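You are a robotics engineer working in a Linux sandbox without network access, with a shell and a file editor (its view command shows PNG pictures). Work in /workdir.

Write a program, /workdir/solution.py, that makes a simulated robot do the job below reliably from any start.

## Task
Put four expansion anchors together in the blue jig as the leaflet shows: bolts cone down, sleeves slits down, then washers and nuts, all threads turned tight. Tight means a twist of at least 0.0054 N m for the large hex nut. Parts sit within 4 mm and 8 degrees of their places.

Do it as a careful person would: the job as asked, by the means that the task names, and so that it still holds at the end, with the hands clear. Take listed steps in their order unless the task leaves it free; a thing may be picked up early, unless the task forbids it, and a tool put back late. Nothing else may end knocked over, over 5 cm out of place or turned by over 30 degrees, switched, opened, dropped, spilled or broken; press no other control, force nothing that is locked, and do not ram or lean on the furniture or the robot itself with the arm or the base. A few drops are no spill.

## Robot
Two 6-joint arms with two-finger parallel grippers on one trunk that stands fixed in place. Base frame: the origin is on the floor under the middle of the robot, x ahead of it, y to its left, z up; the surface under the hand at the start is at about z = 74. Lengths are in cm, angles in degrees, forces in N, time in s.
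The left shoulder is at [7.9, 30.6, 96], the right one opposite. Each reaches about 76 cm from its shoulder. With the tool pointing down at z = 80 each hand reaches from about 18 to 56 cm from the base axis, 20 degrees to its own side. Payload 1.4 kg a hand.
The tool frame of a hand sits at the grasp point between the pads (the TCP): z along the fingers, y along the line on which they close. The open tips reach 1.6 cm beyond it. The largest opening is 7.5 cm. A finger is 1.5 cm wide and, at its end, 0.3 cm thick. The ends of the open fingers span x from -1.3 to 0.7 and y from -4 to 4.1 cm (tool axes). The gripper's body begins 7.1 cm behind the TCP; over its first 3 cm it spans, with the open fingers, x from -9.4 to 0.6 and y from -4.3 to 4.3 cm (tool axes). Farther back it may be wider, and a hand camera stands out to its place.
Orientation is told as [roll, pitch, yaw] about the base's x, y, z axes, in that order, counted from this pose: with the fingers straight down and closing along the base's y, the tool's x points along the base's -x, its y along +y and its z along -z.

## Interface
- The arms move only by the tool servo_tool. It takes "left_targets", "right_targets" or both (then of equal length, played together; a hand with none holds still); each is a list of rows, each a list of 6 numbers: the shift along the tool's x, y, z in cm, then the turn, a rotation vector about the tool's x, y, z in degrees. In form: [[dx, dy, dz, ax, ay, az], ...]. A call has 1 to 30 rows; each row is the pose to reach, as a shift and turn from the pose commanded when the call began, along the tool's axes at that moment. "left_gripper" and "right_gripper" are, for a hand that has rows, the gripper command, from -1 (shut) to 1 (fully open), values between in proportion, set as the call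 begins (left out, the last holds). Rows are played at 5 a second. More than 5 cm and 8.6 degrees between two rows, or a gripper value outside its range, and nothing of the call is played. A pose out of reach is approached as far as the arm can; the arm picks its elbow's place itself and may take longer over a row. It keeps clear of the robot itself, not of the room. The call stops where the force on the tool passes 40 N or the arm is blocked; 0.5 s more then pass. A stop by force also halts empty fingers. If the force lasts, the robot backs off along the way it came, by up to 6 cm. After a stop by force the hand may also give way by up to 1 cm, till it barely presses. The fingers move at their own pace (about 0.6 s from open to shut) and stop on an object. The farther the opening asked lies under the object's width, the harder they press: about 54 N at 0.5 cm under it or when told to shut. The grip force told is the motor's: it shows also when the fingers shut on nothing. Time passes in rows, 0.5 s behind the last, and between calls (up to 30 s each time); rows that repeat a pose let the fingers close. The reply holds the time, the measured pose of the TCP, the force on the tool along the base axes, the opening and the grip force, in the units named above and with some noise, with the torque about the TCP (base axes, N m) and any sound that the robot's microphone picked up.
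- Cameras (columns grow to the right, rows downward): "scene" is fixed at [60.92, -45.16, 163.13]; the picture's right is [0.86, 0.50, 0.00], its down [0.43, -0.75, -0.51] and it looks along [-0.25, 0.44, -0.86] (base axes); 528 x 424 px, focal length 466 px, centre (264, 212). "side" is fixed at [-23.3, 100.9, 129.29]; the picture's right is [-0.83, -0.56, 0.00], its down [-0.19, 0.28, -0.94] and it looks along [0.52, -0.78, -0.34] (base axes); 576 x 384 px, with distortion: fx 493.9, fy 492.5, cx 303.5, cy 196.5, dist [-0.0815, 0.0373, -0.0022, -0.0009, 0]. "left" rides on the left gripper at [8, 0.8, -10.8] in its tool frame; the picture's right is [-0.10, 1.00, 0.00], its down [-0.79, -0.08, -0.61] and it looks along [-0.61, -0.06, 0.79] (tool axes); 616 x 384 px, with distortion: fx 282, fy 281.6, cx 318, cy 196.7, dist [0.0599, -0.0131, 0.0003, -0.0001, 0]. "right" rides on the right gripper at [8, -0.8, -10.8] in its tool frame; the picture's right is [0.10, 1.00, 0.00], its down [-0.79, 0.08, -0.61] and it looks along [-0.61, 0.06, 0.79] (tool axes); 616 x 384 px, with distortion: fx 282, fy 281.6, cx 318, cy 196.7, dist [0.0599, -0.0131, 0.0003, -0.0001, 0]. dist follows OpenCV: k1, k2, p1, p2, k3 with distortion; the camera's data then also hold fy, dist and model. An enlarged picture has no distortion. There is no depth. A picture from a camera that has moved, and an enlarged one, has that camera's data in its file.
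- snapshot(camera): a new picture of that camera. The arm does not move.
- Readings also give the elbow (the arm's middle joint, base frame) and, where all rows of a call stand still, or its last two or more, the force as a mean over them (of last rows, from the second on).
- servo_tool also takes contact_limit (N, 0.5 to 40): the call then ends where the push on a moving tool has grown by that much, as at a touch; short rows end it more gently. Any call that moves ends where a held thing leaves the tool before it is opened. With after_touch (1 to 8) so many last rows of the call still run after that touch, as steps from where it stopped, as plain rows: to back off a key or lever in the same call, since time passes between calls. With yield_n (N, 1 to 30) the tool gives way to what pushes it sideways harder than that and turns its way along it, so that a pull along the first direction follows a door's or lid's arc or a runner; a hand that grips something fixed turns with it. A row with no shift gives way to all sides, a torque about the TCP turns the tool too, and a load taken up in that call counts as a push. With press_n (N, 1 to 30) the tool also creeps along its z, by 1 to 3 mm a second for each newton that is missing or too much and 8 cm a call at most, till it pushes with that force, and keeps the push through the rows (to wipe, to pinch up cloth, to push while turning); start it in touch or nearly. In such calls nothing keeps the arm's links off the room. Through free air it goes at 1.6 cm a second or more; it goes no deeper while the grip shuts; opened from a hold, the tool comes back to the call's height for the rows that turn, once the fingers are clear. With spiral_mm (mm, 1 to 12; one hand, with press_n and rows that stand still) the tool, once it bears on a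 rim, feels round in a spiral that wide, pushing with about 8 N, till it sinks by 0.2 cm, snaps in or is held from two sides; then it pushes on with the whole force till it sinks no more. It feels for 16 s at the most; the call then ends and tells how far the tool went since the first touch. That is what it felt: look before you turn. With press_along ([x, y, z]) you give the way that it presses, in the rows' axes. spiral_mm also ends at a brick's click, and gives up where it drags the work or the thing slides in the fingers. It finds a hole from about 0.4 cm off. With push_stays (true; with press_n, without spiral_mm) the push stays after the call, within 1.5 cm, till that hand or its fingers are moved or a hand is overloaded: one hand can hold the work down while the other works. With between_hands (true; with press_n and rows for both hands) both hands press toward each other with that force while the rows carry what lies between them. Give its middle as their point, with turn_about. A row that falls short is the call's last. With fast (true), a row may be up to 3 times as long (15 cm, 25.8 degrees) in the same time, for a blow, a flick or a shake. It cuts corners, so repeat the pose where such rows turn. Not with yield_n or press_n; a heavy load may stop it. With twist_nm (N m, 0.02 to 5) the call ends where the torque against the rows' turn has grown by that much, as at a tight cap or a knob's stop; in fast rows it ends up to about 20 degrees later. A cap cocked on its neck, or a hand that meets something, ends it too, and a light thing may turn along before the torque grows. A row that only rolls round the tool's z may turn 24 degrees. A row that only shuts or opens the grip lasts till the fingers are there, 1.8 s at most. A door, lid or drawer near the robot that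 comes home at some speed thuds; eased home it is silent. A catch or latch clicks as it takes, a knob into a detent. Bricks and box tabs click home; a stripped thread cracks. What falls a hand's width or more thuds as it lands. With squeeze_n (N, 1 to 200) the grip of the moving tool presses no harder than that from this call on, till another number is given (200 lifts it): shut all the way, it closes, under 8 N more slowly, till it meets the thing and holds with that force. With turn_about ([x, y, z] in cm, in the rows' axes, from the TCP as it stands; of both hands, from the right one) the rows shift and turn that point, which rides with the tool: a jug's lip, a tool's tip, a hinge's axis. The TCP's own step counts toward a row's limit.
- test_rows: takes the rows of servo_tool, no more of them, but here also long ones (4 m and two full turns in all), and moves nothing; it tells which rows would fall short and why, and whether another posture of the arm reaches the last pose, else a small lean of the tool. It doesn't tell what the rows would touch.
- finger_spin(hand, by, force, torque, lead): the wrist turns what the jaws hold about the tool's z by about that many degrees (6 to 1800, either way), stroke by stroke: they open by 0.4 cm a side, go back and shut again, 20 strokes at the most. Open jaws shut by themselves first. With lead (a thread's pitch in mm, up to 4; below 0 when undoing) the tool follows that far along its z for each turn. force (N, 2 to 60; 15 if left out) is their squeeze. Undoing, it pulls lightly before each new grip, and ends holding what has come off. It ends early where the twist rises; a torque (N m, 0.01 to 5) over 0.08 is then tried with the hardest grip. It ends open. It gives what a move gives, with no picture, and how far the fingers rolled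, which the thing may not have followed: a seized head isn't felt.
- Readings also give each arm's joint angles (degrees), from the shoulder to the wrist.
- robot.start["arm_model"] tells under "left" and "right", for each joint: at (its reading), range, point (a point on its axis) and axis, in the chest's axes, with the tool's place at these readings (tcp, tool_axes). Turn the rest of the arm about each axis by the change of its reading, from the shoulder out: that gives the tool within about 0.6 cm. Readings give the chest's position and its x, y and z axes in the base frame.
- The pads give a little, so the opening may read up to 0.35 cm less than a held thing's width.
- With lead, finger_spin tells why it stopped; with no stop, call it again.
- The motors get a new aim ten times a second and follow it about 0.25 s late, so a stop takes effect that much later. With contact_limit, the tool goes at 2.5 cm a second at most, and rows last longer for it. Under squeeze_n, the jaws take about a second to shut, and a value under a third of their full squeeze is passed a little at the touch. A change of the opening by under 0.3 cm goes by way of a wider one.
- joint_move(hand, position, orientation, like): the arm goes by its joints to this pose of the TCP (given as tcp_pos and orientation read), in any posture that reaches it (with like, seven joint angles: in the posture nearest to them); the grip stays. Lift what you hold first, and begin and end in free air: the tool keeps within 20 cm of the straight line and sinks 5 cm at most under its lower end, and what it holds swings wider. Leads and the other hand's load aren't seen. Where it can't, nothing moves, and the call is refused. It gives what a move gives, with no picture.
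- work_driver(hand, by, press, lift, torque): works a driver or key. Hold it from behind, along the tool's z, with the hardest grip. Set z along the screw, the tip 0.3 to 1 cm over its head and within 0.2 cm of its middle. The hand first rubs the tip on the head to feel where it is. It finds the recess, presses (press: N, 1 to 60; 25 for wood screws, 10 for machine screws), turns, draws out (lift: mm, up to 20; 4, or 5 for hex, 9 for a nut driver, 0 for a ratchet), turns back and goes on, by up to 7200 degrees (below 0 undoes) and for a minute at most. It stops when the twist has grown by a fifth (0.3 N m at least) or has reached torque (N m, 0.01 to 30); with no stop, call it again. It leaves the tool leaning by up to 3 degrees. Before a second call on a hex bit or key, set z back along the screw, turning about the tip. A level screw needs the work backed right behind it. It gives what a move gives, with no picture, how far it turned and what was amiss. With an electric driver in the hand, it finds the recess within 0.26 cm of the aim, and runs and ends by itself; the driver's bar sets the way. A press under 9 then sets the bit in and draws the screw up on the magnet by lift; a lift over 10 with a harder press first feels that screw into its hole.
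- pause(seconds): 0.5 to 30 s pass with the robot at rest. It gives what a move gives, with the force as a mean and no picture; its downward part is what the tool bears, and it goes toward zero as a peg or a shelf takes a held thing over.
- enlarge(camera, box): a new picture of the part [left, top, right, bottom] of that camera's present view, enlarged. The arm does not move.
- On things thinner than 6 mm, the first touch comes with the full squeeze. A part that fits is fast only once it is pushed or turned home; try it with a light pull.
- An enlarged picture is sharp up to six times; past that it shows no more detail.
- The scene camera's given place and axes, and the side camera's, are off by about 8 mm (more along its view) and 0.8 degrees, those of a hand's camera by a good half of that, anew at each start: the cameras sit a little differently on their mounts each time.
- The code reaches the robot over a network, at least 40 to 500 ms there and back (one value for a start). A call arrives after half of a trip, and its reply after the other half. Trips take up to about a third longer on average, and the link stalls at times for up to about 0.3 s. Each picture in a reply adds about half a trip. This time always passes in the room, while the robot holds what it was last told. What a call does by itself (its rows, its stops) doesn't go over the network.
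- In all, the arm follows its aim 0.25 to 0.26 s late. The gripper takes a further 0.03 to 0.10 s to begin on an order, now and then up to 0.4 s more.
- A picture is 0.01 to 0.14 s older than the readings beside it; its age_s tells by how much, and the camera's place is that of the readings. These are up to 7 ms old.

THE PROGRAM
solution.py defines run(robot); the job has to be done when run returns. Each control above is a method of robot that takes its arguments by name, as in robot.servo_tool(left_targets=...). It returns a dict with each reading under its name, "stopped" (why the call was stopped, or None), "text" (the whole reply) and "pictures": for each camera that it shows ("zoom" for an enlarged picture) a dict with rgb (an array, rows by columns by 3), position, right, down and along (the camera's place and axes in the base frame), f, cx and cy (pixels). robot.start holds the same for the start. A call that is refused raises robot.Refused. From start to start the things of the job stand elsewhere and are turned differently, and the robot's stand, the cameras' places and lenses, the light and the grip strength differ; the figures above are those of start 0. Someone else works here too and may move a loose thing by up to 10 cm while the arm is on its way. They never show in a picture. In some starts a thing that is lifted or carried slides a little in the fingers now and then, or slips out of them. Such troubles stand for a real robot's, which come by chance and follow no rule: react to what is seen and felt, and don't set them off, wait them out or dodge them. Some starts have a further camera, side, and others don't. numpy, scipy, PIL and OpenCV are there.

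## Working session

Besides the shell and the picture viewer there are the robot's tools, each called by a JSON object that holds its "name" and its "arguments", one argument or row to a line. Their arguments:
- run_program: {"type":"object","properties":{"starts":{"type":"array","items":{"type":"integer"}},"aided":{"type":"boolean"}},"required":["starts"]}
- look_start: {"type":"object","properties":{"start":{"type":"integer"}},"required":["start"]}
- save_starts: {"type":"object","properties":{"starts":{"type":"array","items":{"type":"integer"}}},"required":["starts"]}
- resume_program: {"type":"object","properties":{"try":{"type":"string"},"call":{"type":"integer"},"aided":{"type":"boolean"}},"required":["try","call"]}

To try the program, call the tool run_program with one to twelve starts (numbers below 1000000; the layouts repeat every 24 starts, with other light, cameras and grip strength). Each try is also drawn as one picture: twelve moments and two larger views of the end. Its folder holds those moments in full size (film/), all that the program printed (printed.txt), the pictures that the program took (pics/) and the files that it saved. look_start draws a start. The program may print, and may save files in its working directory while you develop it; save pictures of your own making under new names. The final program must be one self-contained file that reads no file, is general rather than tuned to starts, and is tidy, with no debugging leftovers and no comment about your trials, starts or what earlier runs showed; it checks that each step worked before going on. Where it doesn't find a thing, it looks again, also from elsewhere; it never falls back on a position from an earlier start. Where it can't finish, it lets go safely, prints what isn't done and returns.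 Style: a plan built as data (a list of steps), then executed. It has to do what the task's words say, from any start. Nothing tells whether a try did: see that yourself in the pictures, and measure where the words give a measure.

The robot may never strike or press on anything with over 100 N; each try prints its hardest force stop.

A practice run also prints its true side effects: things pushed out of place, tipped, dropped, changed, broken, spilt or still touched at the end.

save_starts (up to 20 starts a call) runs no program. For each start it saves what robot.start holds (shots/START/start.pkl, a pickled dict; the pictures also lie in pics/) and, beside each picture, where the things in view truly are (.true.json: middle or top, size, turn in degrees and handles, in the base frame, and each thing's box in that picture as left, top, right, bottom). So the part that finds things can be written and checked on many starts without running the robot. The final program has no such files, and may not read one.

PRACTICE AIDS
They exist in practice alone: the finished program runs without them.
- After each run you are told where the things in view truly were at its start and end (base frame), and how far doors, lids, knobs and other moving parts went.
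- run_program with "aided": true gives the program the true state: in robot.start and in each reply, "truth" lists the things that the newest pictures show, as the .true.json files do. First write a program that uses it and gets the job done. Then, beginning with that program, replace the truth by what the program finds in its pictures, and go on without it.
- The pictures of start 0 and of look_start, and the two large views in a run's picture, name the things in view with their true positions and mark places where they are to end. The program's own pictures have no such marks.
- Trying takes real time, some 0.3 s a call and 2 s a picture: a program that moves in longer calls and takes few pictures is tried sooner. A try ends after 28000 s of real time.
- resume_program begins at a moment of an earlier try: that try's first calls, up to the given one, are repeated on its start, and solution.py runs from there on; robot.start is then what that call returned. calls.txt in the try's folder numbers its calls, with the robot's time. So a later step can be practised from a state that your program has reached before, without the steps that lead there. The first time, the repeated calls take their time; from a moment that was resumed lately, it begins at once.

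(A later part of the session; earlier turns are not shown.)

View /workdir/dev/m.png

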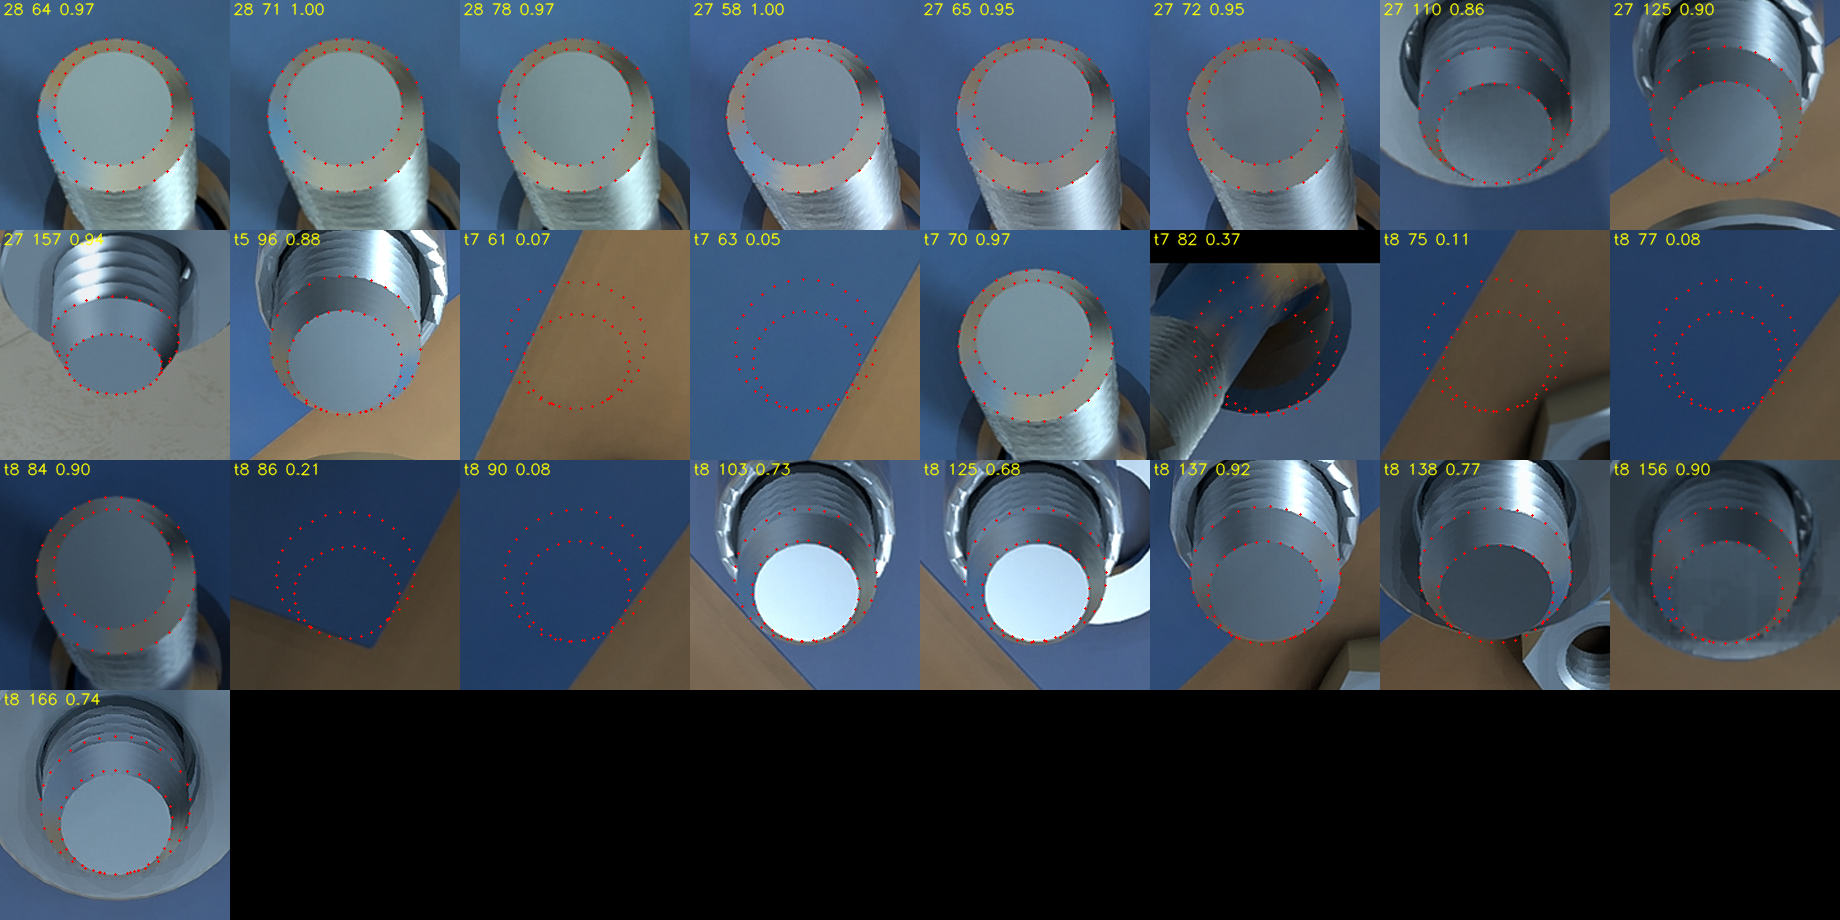

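```bash
cd /workdir; ls dev/src; wc -l dev/src/*; cat dev/build.sh; cat dev/full3.py; cat dev/exp10.py
```

```text
a_geom.py
b_view.py
c_shapes.py
d_arm.py
e_find.py
f_bench.py
g_plan.py
h_scout.py
i_fitter.py
j_run.py
x_dev.py
   125 dev/src/a_geom.py
   223 dev/src/b_view.py
   160 dev/src/c_shapes.py
   293 dev/src/d_arm.py
   210 dev/src/e_find.py
   202 dev/src/f_bench.py
   202 dev/src/g_plan.py
   267 dev/src/h_scout.py
   518 dev/src/i_fitter.py
    31 dev/src/j_run.py
   113 dev/src/x_dev.py
  2344 total
#!/bin/bash
cd /workdir/dev; cat src/[a-w]_*.py src/x_dev.py $1 > ../solution.py; python3 -m py_compile ../solution.py
ATTEMPTS=3
ATTEMPTS=8
PLAN=[("survey",),("fetch_jig",),("fit","bolt",1),("fit","sleeve",1),("fit","washer",1),("fit","nut",1)]
_rng=None; _dropped={}
_put0=Fitter.put; _hunt0=Fitter.hunt
def _put(s,arm,hole):
    global _rng
    _rng=_rng or np.random.default_rng(int(abs(s.robot.start['left_tcp_pos'][0])*1000))
    k=arm.load.kind; n=_dropped[k]=_dropped.get(k,0)+1
    off=lambda r:r*level(_rng.uniform(0,360))
    if n==1:
        if k=='bolt': arm.line(shifted(turned(arm.tool,arm.place,Z*15),off(1.0)),1)
        if k=='washer': arm.line(shifted(arm.tool,X*.9*_rng.choice([-1,1])-Z*1.2),1)
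        if k in('sleeve','nut'):
            s.fly(arm,shifted(arm.tool,Z*4+(-9*X+6*Y if k=='sleeve' else 0))); arm.line(turned(arm.tool,arm.place,arm.tool[:3,1]*(25 if k=='sleeve' else -30)),1)
    elif n==2:
        pose,_=s.aim(arm,hole); arm.line(shifted(pose,Z*1.0+{'bolt':.1*X,'sleeve':.15*X,'washer':1.6*Y,'nut':1.8*Y}[k]),1)
    else: return _put0(s,arm,hole)
    say('DROP',k,'at',apply(arm.tool,arm.load.middle)); arm.grip(KINDS[k].width+1); arm.line(shifted(arm.tool,Z*2)); arm.grip(0); s.check_load(arm)
def _hunt(s,kind,*a):
    before=list(s.bench.loose); _hunt0(s,kind,*a)
    for p in s.bench.loose:
        if p not in before and _dropped: say('FOUND',p.kind,p.middle,'tilt',round(math.degrees(math.acos(min(1,p.pose[2,2])))),'yaw',round(bearing(p.pose[:3,2])))
    if _dropped: log('TRUTH',[(t['centre'],t['tilt'],t['yaw']) for t in _D.rb.truth or [] if kind in t['name']])
Fitter.put=_put; Fitter.hunt=_hunt
```

```bash
cd /workdir; cat dev/src/a_*.py dev/src/b_*.py dev/src/c_*.py
```

```text
import copy
import functools
import itertools
import math
from dataclasses import dataclass

import cv2
import numpy as np
from scipy import ndimage as ndi
from scipy.optimize import least_squares
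from scipy.spatial.transform import Rotation

# ---------------------------------------------------------------- sizes (cm)

TABLE = 74.0
JIG_LENGTH, JIG_WIDTH, JIG_HEIGHT = 26.0, 5.0, 3.4
JIG_TOP = TABLE + JIG_HEIGHT
HOLES = (-9.9, -3.3, 3.3, 9.9)
NUT_FLATS, NUT_HEIGHT = 1.9, 1.0
NUT_HOLD = 30.0                 # the hand's heading from the nut's x at which the pads lie firmly
TRAY_HALF = {"bolt tray": (10.05, 10.15), "sleeve tray": (10.0, 10.57)}
TRAY_FLOOR, TRAY_RIM = 0.4, 1.0
LEAFLET_HALF = 21.0
TIP = 1.6                       # the finger tips lie this far beyond the TCP
FULL_GAP = 7.5
UNSEEN = 0.15                   # the match granted to an edge that is out of view

X, Y, Z = np.eye(3)
DOWN = np.diag([-1.0, 1.0, -1.0])


class Trouble(Exception):
    """A step did not work."""


# ------------------------------------------------------------------ geometry

def rot(v):
    """Rotation matrix of a rotation vector in degrees."""
    return cv2.Rodrigues(np.radians(np.asarray(v, float)))[0]


def unrot(R):
    return Rotation.from_matrix(R).as_rotvec(degrees=True)


def frame(R=None, p=(0, 0, 0)):
    T = np.eye(4)
    T[:3, 3] = p
    if R is not None:
        T[:3, :3] = R
    return T


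def inv(T):
    return frame(T[:3, :3].T, -T[:3, :3].T @ T[:3, 3])


def apply(T, points):
    return np.asarray(points, float) @ T[:3, :3].T + T[:3, 3]


def shifted(T, d):
    return frame(T[:3, :3], T[:3, 3] + d)


def flat(x, y, yaw=0.0, z=TABLE):
    """A level pose."""
    return frame(rot(Z * yaw), (x, y, z))


def yaw_of(T):
    return bearing(T[:3, 0])


def turned(T, point, turn):
    """The pose T, turned by a rotation vector about a point."""
    R = rot(turn)
    return frame(R, point - R @ point) @ T


def nudge(x):
    """Pose of six numbers: a rotation vector, then a shift."""
    return frame(rot(x[:3]), x[3:6])


def unnudge(T):
    return np.r_[unrot(T[:3, :3]), T[:3, 3]]


def norm(v):
    return float(np.linalg.norm(v))


def unit(v):
    return v / np.linalg.norm(v, axis=-1, keepdims=True)


def bearing(v):
    return math.degrees(math.atan2(v[1], v[0]))


def level(degrees):
    """Horizontal unit vector with that bearing."""
    return rot(Z * degrees) @ X


def wrap(angle, period=360.0):
    return (angle + period / 2) % period - period / 2


def attitude(heading, lean=0.0):
    """Tool axes: the camera faces `heading`, the fingers lean that way from straight down."""
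    return rot(Z * heading) @ rot(-Y * lean) @ DOWN


def between(A, B, share):
    turn = unrot(A[:3, :3].T @ B[:3, :3])
    return frame(A[:3, :3] @ rot(turn * share), A[:3, 3] + (B[:3, 3] - A[:3, 3]) * share)


def apart(A, B):
    """Distance and angle between two poses."""
    return norm(A[:3, 3] - B[:3, 3]), norm(unrot(A[:3, :3].T @ B[:3, :3]))



# ------------------------------------------------------------------ pictures

class View:
    """A picture without distortion, the pose of its camera, and a mask of what is hidden."""

    def __init__(self, picture):
        self.rgb = np.asarray(picture["rgb"])
        axes = np.array([picture["right"], picture["down"], picture["along"]], float).T
        self.pose = self.told = frame(Rotation.from_matrix(axes).as_matrix(), picture["position"])
        self.focal = np.array([picture["f"], picture.get("fy", picture["f"])], float)
        self.centre = np.array([picture["cx"], picture["cy"]], float) - 0.5
        self.size = np.array(self.rgb.shape[1::-1])
        self.hidden = np.zeros(self.rgb.shape[:2], np.uint8)
        if np.any(picture.get("dist", 0)):
            K = np.vstack([np.c_[np.diag(self.focal), self.centre], Z])
            source, _ = cv2.initUndistortRectifyMap(K, np.array(picture["dist"], float), None, K,
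                                                    self.size.tolist(), cv2.CV_32FC2)
            self.rgb = cv2.remap(self.rgb, source, None, cv2.INTER_CUBIC, borderMode=cv2.BORDER_REPLICATE)
            self.hidden[((source < 2) | (source > self.size - 3)).any(-1)] = 1
        self.image = cv2.GaussianBlur(self.rgb.astype(np.float32), (0, 0), 0.8)

    @property
    def eye(self):
        return self.pose[:3, 3]

    def project(self, points):
        local = apply(inv(self.pose), points)
        return local[..., :2] / np.maximum(local[..., 2:], 0.5) * self.focal + self.centre

    def ray(self, pixels):
        xy = (np.asarray(pixels, float) - self.centre) / self.focal
        return unit(np.concatenate([xy, np.ones_like(xy[..., :1])], -1)) @ self.pose[:3, :3].T

    def on_level(self, pixels, z):
        ray = self.ray(pixels)
        return self.eye + ray * (z - self.eye[2]) / np.minimum(ray[..., 2:], -1e-3)

    def scale(self, point):
        """Pixels per cm at a point."""
        return self.focal[0] / max(apply(inv(self.pose), point)[2], 1.0)

    def sample(self, pixels, image=None):
        """Interpolated values at a two-dimensional array of pixels."""
        image = self.image if image is None else image
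        return cv2.remap(image, pixels.astype(np.float32), None, cv2.INTER_LINEAR,
                         borderMode=cv2.BORDER_REPLICATE)

    def shows(self, pixels, margin=3):
        inside = ((pixels >= margin) & (pixels < self.size - margin)).all(-1)
        at = np.clip(pixels, 0, self.size - 1).astype(int)
        return inside & (self.hidden[at[..., 1], at[..., 0]] == 0)

    def hide(self, points, margin=0.0):
        """Masks the convex hull of some points, grown by a margin in cm."""
        hull = cv2.convexHull(np.clip(self.project(points), -9000, 9000).astype(np.int32))
        cv2.fillConvexPoly(self.hidden, hull, 1)
        grow = int(2 * margin * min(self.scale(np.mean(points, 0)), self.focal[0] / 5))
        if grow:
            cv2.polylines(self.hidden, [hull], True, 1, grow)

    def without(self, hulls, margin):
        """A copy of the picture with some more things masked."""
        other = copy.copy(self)
        other.hidden = self.hidden.copy()
        for hull in hulls:
            other.hide(hull, margin)
        return other

    def tint(self):
        """For each pixel, how much bluer than red and how green it is, whatever the light."""
        red, green, blue = np.moveaxis(np.log(self.image + 8), -1, 0)
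        return np.dstack([blue - red, green - (red + blue) / 2])

    def blueness(self):
        """A copy of the picture in which only the outlines of blue things show."""
        other = copy.copy(self)
        other.image = np.repeat(np.clip(self.tint()[..., :1], -0.2, 0.55) * 80, 3, -1)
        return other

    def edge_maps(self, blur):
        """How much each pixel looks like an edge, for twelve directions of the edge's normal."""
        image = cv2.GaussianBlur(self.image, (0, 0), 0.5 * blur)
        dx, dy = (cv2.Sobel(image, cv2.CV_32F, *order) * math.sqrt(blur) / 8 for order in ((1, 0), (0, 1)))
        xx, xy, yy = (dx * dx).sum(-1), (dx * dy).sum(-1), (dy * dy).sum(-1)
        maps = []
        for angle in np.arange(12) * np.pi / 12:
            c, s = math.cos(angle), math.sin(angle)
            across = np.maximum(c * c * xx + 2 * c * s * xy + s * s * yy, 0)
            along, across = np.sqrt(np.maximum(xx + yy - across, 0)), np.sqrt(across)
            edge = np.maximum(across - 1.5 * along, 0) / (across + 5)
            edge[self.hidden > 0] = UNSEEN
            edge[[0, -1]] = edge[:, [0, -1]] = UNSEEN
            maps.append(cv2.GaussianBlur(edge, (0, 0), 0.5 * blur))
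        return np.array(maps)


def segment(a, b, count):
    """Points on a straight edge, each with the edge's direction."""
    a, b = np.array(a, float), np.array(b, float)
    share = (np.arange(count)[:, None] + 0.5) / count
    return np.hstack([a + (b - a) * share, np.tile(unit(b - a), (count, 1))])


def ring(radius, z, count, x=0.0):
    angle = np.arange(count) * 2 * np.pi / count
    c, s, o = np.cos(angle), np.sin(angle), np.zeros(count)
    return np.stack([x + radius * c, radius * s, z + o, -s, c, o], 1)


def outline(view, shape, T, everywhere=False):
    """The visible edge points of a shape at pose T: own coordinates, pixels and normals."""
    edges = shape(apply(inv(T), view.eye))
    points = edges[:, :3]
    pixels = view.project(apply(T, points))
    along = view.project(apply(T, points + 0.01 * edges[:, 3:])) - pixels
    normals = unit(along[:, ::-1] * [1, -1] + 1e-9)
    seen = view.shows(pixels) | everywhere
    return points[seen], pixels[seen], normals[seen]


def grid(step, *reaches):
    """Shifts at that spacing along some vectors, either way and as far as each is long."""
    shifts = np.zeros((1, 3))
    for reach in reaches:
        count = round(norm(reach) / step)
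        shifts = (shifts[:, None] + np.linspace(-1, 1, 2 * count + 1)[:, None] * reach).reshape(-1, 3)
    return shifts


def match(view, maps, shape, T, shifts, all_round=False):
    """How well a shape's outline lies on edges, for each shift of it from the pose T.

    With `all_round`, its edges in one direction alone do not make a match.
    """
    points, _, normals = outline(view, shape, T, everywhere=True)
    bins = np.round(np.arctan2(normals[:, 1], normals[:, 0]) / np.pi * 12).astype(np.int32) % 12
    local = apply(inv(view.pose) @ T, points).astype(np.float32).T
    moves = (shifts @ view.pose[:3, :3]).astype(np.float32).T[:, :, None]
    depth = np.maximum(local[2] + moves[2], 1.0)
    column, row = (np.clip((local[k] + moves[k]) / depth * float(view.focal[k]) + float(view.centre[k] + 0.5),
                           0, view.size[k] - 1).astype(np.int32) for k in (0, 1))
    values = maps[bins, row, column]
    if all_round:
        main = (bins - np.bincount(bins).argmax() + 2) % 12 < 5
        return np.sqrt(values[:, main].mean(1) * values[:, ~main].mean(1))
    return values.mean(1)


def search(view, shape, poses, step, *reaches):
    """The best match among some poses, each shifted over a grid: its score and pose."""
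    maps = view.edge_maps(max(1.0, step * view.scale(poses[0][:3, 3])))
    shifts, best = grid(step, *reaches), (-1.0, None)
    distrust = 0.02 * (shifts ** 2).sum(1) / max(map(norm, reaches)) ** 2
    for T in poses:
        scores = match(view, maps, shape, T, shifts) - distrust
        if scores.max() > best[0]:
            best = float(scores.max()), shifted(T, shifts[scores.argmax()])
    return best


def nearest_edges(view, pixels, normals, reach):
    """Offset along each normal to the best colour edge, and that edge's strength."""
    steps = np.arange(-reach - 1, reach + 1.01, 0.5)
    colours = view.sample(pixels[:, None] + normals[:, None] * steps[:, None])
    slope = np.linalg.norm(colours[:, 2:] - colours[:, :-2], axis=-1)
    steps = steps[2:-2]
    before, here, after = slope[:, :-2], slope[:, 1:-1], slope[:, 2:]
    peak = (here >= before) & (here >= after)
    best = np.argmax(peak * np.sqrt(here) * (1 - 0.6 * (steps / reach) ** 2), 1)
    row = np.arange(len(pixels))
    a, b, c = before[row, best], here[row, best], after[row, best]
    fine = np.clip(0.5 * (a - c) / np.minimum(a - 2 * b + c, -1e-6), -0.5, 0.5)
    return steps[best] + 0.5 * fine, b * peak[row, best]


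class Fit:
    """A shape laid onto the edges in pictures.

    `spread` is the doubt in the guess: three turns, then three shifts, in the shape's own
    axes, or a root of their covariance. `score` is the share of the outline that lies on an
    edge, `count` the number of outline points in view.
    """

    def __init__(self, views, shape, guess, spread, reaches=(5, 4, 3, 2, 2), start=None):
        views = views if isinstance(views, list) else [views]
        root = np.diag(spread) if np.ndim(spread) == 1 else np.asarray(spread)
        self.pose, self.score, self.count = guess if start is None else start, 0.0, 0
        self.covariance = root @ root.T
        weights = np.linalg.pinv(root) @ unnudge(inv(guess) @ self.pose)
        self.pose = guess @ nudge(root @ weights)
        for reach in reaches:
            rows, misses, strengths = [], [], []
            for view in views:
                points, pixels, normals = outline(view, shape, self.pose)
                if len(points) < 4:
                    continue
                grain = max(1.0, view.scale(apply(self.pose, points.mean(0))) / 35)
                offsets, strength = nearest_edges(view, pixels, normals, reach * grain)
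                moved = [view.project(apply(guess @ nudge(root @ (weights + 0.01 * e)), points))
                         for e in np.eye(len(weights))]
                rows.append(np.stack([((m - pixels) * normals).sum(1) for m in moved], 1) / 0.01 / grain)
                misses.append(offsets / grain)
                strengths.append(strength)
            if not rows:
                return
            J, miss, strength = np.vstack(rows), np.concatenate(misses), np.concatenate(strengths)
            trust = np.clip((strength - 1.5) / 6, 0, 1)
            step = np.zeros(len(weights))
            for width in reach * np.array([1.0, 0.5, 0.3, 0.2, 0.2]):
                w = trust / (1 + ((miss - J @ step) / width) ** 2) ** 2
                normal = J.T @ (J * w[:, None]) + np.eye(len(weights))
                step = np.linalg.solve(normal, J.T @ (w * miss) - weights)
            weights = weights + step
            self.pose = guess @ nudge(root @ weights)
            self.covariance = root @ np.linalg.inv(normal) @ root.T
            self.score = float(np.mean((abs(miss - J @ step) < 0.9) & (strength > 3)))
            self.count = len(miss)

    @property
    def place(self):
        return self.pose[:3, 3]

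# -------------------------------------------------------------------- shapes
# A shape maps the eye's place in its own axes to the edges that show from there.

def finger_shape(gap):
    def shape(eye):
        edges = []
        for side in (-1, 1):
            def at(x, out, z):
                return x, side * (gap / 2 + out), z
            edges += [segment(at(0.48, 0.08, 1.625), at(0.48, 0.16, 1.625), 3),
                      segment(at(0.48, 0.35, 1.35), at(0.48, 0.783, -1.06), 20)[:-1],
                      segment(at(0.48, 0.783, -1.06), at(0.48, 2.047, -4.06), 20)[1:]]
            if side * eye[1] < gap / 2 - 0.3:
                edges += [segment(at(0.18, 0.006, TIP), at(-0.75, 0.006, TIP), 8)[:-1],
                          segment(at(-0.75, 0.006, TIP), at(-3.26, 0.082, -1.4), 20)[1:]]
        return np.vstack(edges)
    return shape


def gripper_hulls(gap):
    """Convex pieces of the gripper, in tool axes."""
    cuts = ((1.63, -0.75, 0.3), (-1.06, -3.0, 0.78), (-7.1, -8.0, 3.35))
    hulls = [list(itertools.product((-9.4, 0.7), (-7.5, 7.5), (-6.0, -9.0)))]
    for side in (-1, 1):
        for pair in (cuts[:2], cuts[1:]):
            hulls.append([(x, side * (gap / 2 + out), z) for z, far, thick in pair
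                          for x in (0.48, far) for out in (0, thick)])
    return [np.array(hull) for hull in hulls]


def jig_shape(empty=range(4)):
    """The jig, from the middle of its top, with the holes that are empty."""
    a, b, h = JIG_LENGTH / 2, JIG_WIDTH / 2, -JIG_HEIGHT

    def shape(eye):
        edges = []
        for s in (-1, 1):
            edges += [segment((-a, s * b, 0), (a, s * b, 0), 60),
                      segment((s * a, -b, 0), (s * a, b, 0), 16)]
            if s * eye[1] > b + 2:
                edges.append(segment((-a, s * b, h), (a, s * b, h), 30))
            if s * eye[0] > a + 2:
                edges.append(segment((s * a, -b, h), (s * a, b, h), 8))
            for t in (-1, 1):
                if (t * eye[0] > a) != (s * eye[1] > b):
                    edges.append(segment((t * a, s * b, 0), (t * a, s * b, h), 8))
        for k in empty:
            rim = ring(0.88, -0.2, 24, HOLES[k])
            sight = eye - rim[:, :3]
            outward = (rim[:, :3] - (HOLES[k], 0, -0.2)) / 0.88
            edges.append(rim[(sight * outward).sum(1) < 0.8 * sight[:, 2]])
        return np.vstack(edges)
    return shape


def tray_shape(name):
    """A tray's silhouette, from the middle of its underside."""
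    a, b = TRAY_HALF[name]

    def shape(eye):
        edges = []
        for s in (-1, 1):
            z = 0 if s * eye[0] > a else TRAY_RIM
            edges.append(segment((s * a, 1.3 - b, z), (s * a, b - 1.3, z), 40))
            z = 0 if s * eye[1] > b else TRAY_RIM
            edges.append(segment((1.3 - a, s * b, z), (a - 1.3, s * b, z), 40))
        return np.vstack(edges)
    return shape


def lathe(profile, rings, density=6):
    """A turned part. `profile` is its closed section as (radius, height), counter-clockwise;
    `rings` are the corners of it that show as lines."""
    profile = np.array(profile, float)
    section = np.zeros((2400, 300), np.uint8)
    cv2.fillPoly(section, [np.round(profile * 200 + [0, 200]).astype(np.int32)], 1)
    section[:, 0] = section[:, 1]
    section = cv2.erode(section, np.ones((3, 3), np.uint8))
    lines = np.vstack([ring(r, z, int(5 * density)) for r, z in rings])
    steps = np.geomspace(0.03, 10, 45)[:, None, None]

    def shape(eye):
        edges, away, side = [lines], math.hypot(*eye[:2]), math.atan2(eye[1], eye[0])
        for (r0, z0), (r1, z1) in zip(profile, profile[1:]):
            facing = (r0 + (r1 - r0) / max(z1 - z0, 1e-6) * (eye[2] - z0)) / away
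            if z1 - z0 > 0.2 and abs(facing) < 1:
                for angle in (side - math.acos(facing), side + math.acos(facing)):
                    c, s = math.cos(angle), math.sin(angle)
                    seen = (z1 - z0) * away / norm(eye - (0, 0, z0))
                    edges.append(segment((r0 * c, r0 * s, z0), (r1 * c, r1 * s, z1),
                                         math.ceil(density * seen)))
        edges = np.vstack(edges)
        way = edges[:, :3] + steps * unit(eye - edges[:, :3])
        rows = np.clip(way[..., 2] * 200 + 200.5, 0, 2399).astype(int)
        columns = np.clip(np.hypot(way[..., 0], way[..., 1]) * 200 + 0.5, 0, 299).astype(int)
        return edges[~section[rows, columns].any(0)]
    return shape


BOLT = lathe([(0, 0), (0.78, 0), (0.78, 0.12), (0.545, 2.0), (0.545, 5.45), (0.575, 5.46), (0.58, 8.6),
              (0.6, 8.7), (0.45, 9), (0, 9)], [(0.78, 0), (0.575, 5.46), (0.45, 9)])
SLEEVE = lathe([(0.65, 0), (0.8, 0), (0.8, 6.6), (0.65, 6.6)], [(0.8, 0), (0.8, 6.6), (0.65, 6.6)])
WASHER = lathe([(0.65, 0), (1.2, 0), (1.2, 0.25), (0.65, 0.25)], [(1.2, 0), (1.2, 0.25), (0.65, 0.25)])
BEVEL = [(0.655, 0), (1.2, 0), (1.2, 0.2), (1.15, 0.25), (0.69, 0.25), (0.655, 0.215)]
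BEVELLED_WASHER = lathe(BEVEL, BEVEL)       # the washer with its other face up


def nut_shape(eye):
    """The nut, from the middle of its underside, with two flats facing along y."""
    turns = np.arange(6) * 60.0
    corners = np.array([level(turn) for turn in turns]) * NUT_FLATS / math.sqrt(3)
    faces = [eye @ level(turn + 30) > NUT_FLATS / 2 for turn in turns]
    top = Z * NUT_HEIGHT
    edges = [ring(0.91, NUT_HEIGHT, 30), ring(0.645, NUT_HEIGHT, 18), ring(0.525, NUT_HEIGHT - 0.08, 18)]
    for k in range(6):
        a, b = corners[k], corners[(k + 1) % 6]
        for corner in (a, b):
            edges.append(segment(corner + top - 0.1 * Z, (a + b) / 2 + top - 0.01 * Z, 4))
            if faces[k]:
                edges.append(segment(corner + 0.1 * Z, (a + b) / 2 + 0.01 * Z, 3))
        if faces[k] != faces[k - 1]:
            edges.append(segment(a + 0.1 * Z, a + top - 0.1 * Z, 3))
    return np.vstack(edges)


def above(shape, z):
    """The part of a shape that lies above a height."""
    def part(eye):
        edges = shape(eye)
        return edges[edges[:, 2] > z]
    return part


def drum(radius, bottom, top):
    """Points that enclose a cylinder."""
    return np.vstack([ring(radius * 1.04, z, 12)[:, :3] for z in (bottom, top)])


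def box_corners(a, b, bottom, top):
    return np.array(list(itertools.product((-a, a), (-b, b), (bottom, top))))


@dataclass
class Kind:
    """A kind of part. Its origin is the middle of the end that goes down."""
    shapes: tuple       # one for each face that may be up
    length: float
    radius: float
    width: float        # where the fingers hold it
    seat: float         # height of its origin over the jig's top, once fitted
    hover: float        # height at which it is aimed at its place
    squeeze: float


KINDS = {"bolt": Kind((BOLT,), 9.0, 0.78, 1.1, -2.6, 1.5, 200),
         "sleeve": Kind((SLEEVE,), 6.6, 0.8, 1.6, -1.43, 2.0, 200),
         "washer": Kind((WASHER, BEVELLED_WASHER), 0.25, 1.2, 2.4, 5.17, 3.0, 40),
         "nut": Kind((nut_shape,), NUT_HEIGHT, 1.1, NUT_FLATS, 5.42, 3.0, 200)}
BOLT_TIP = KINDS["bolt"].seat + KINDS["bolt"].length
```

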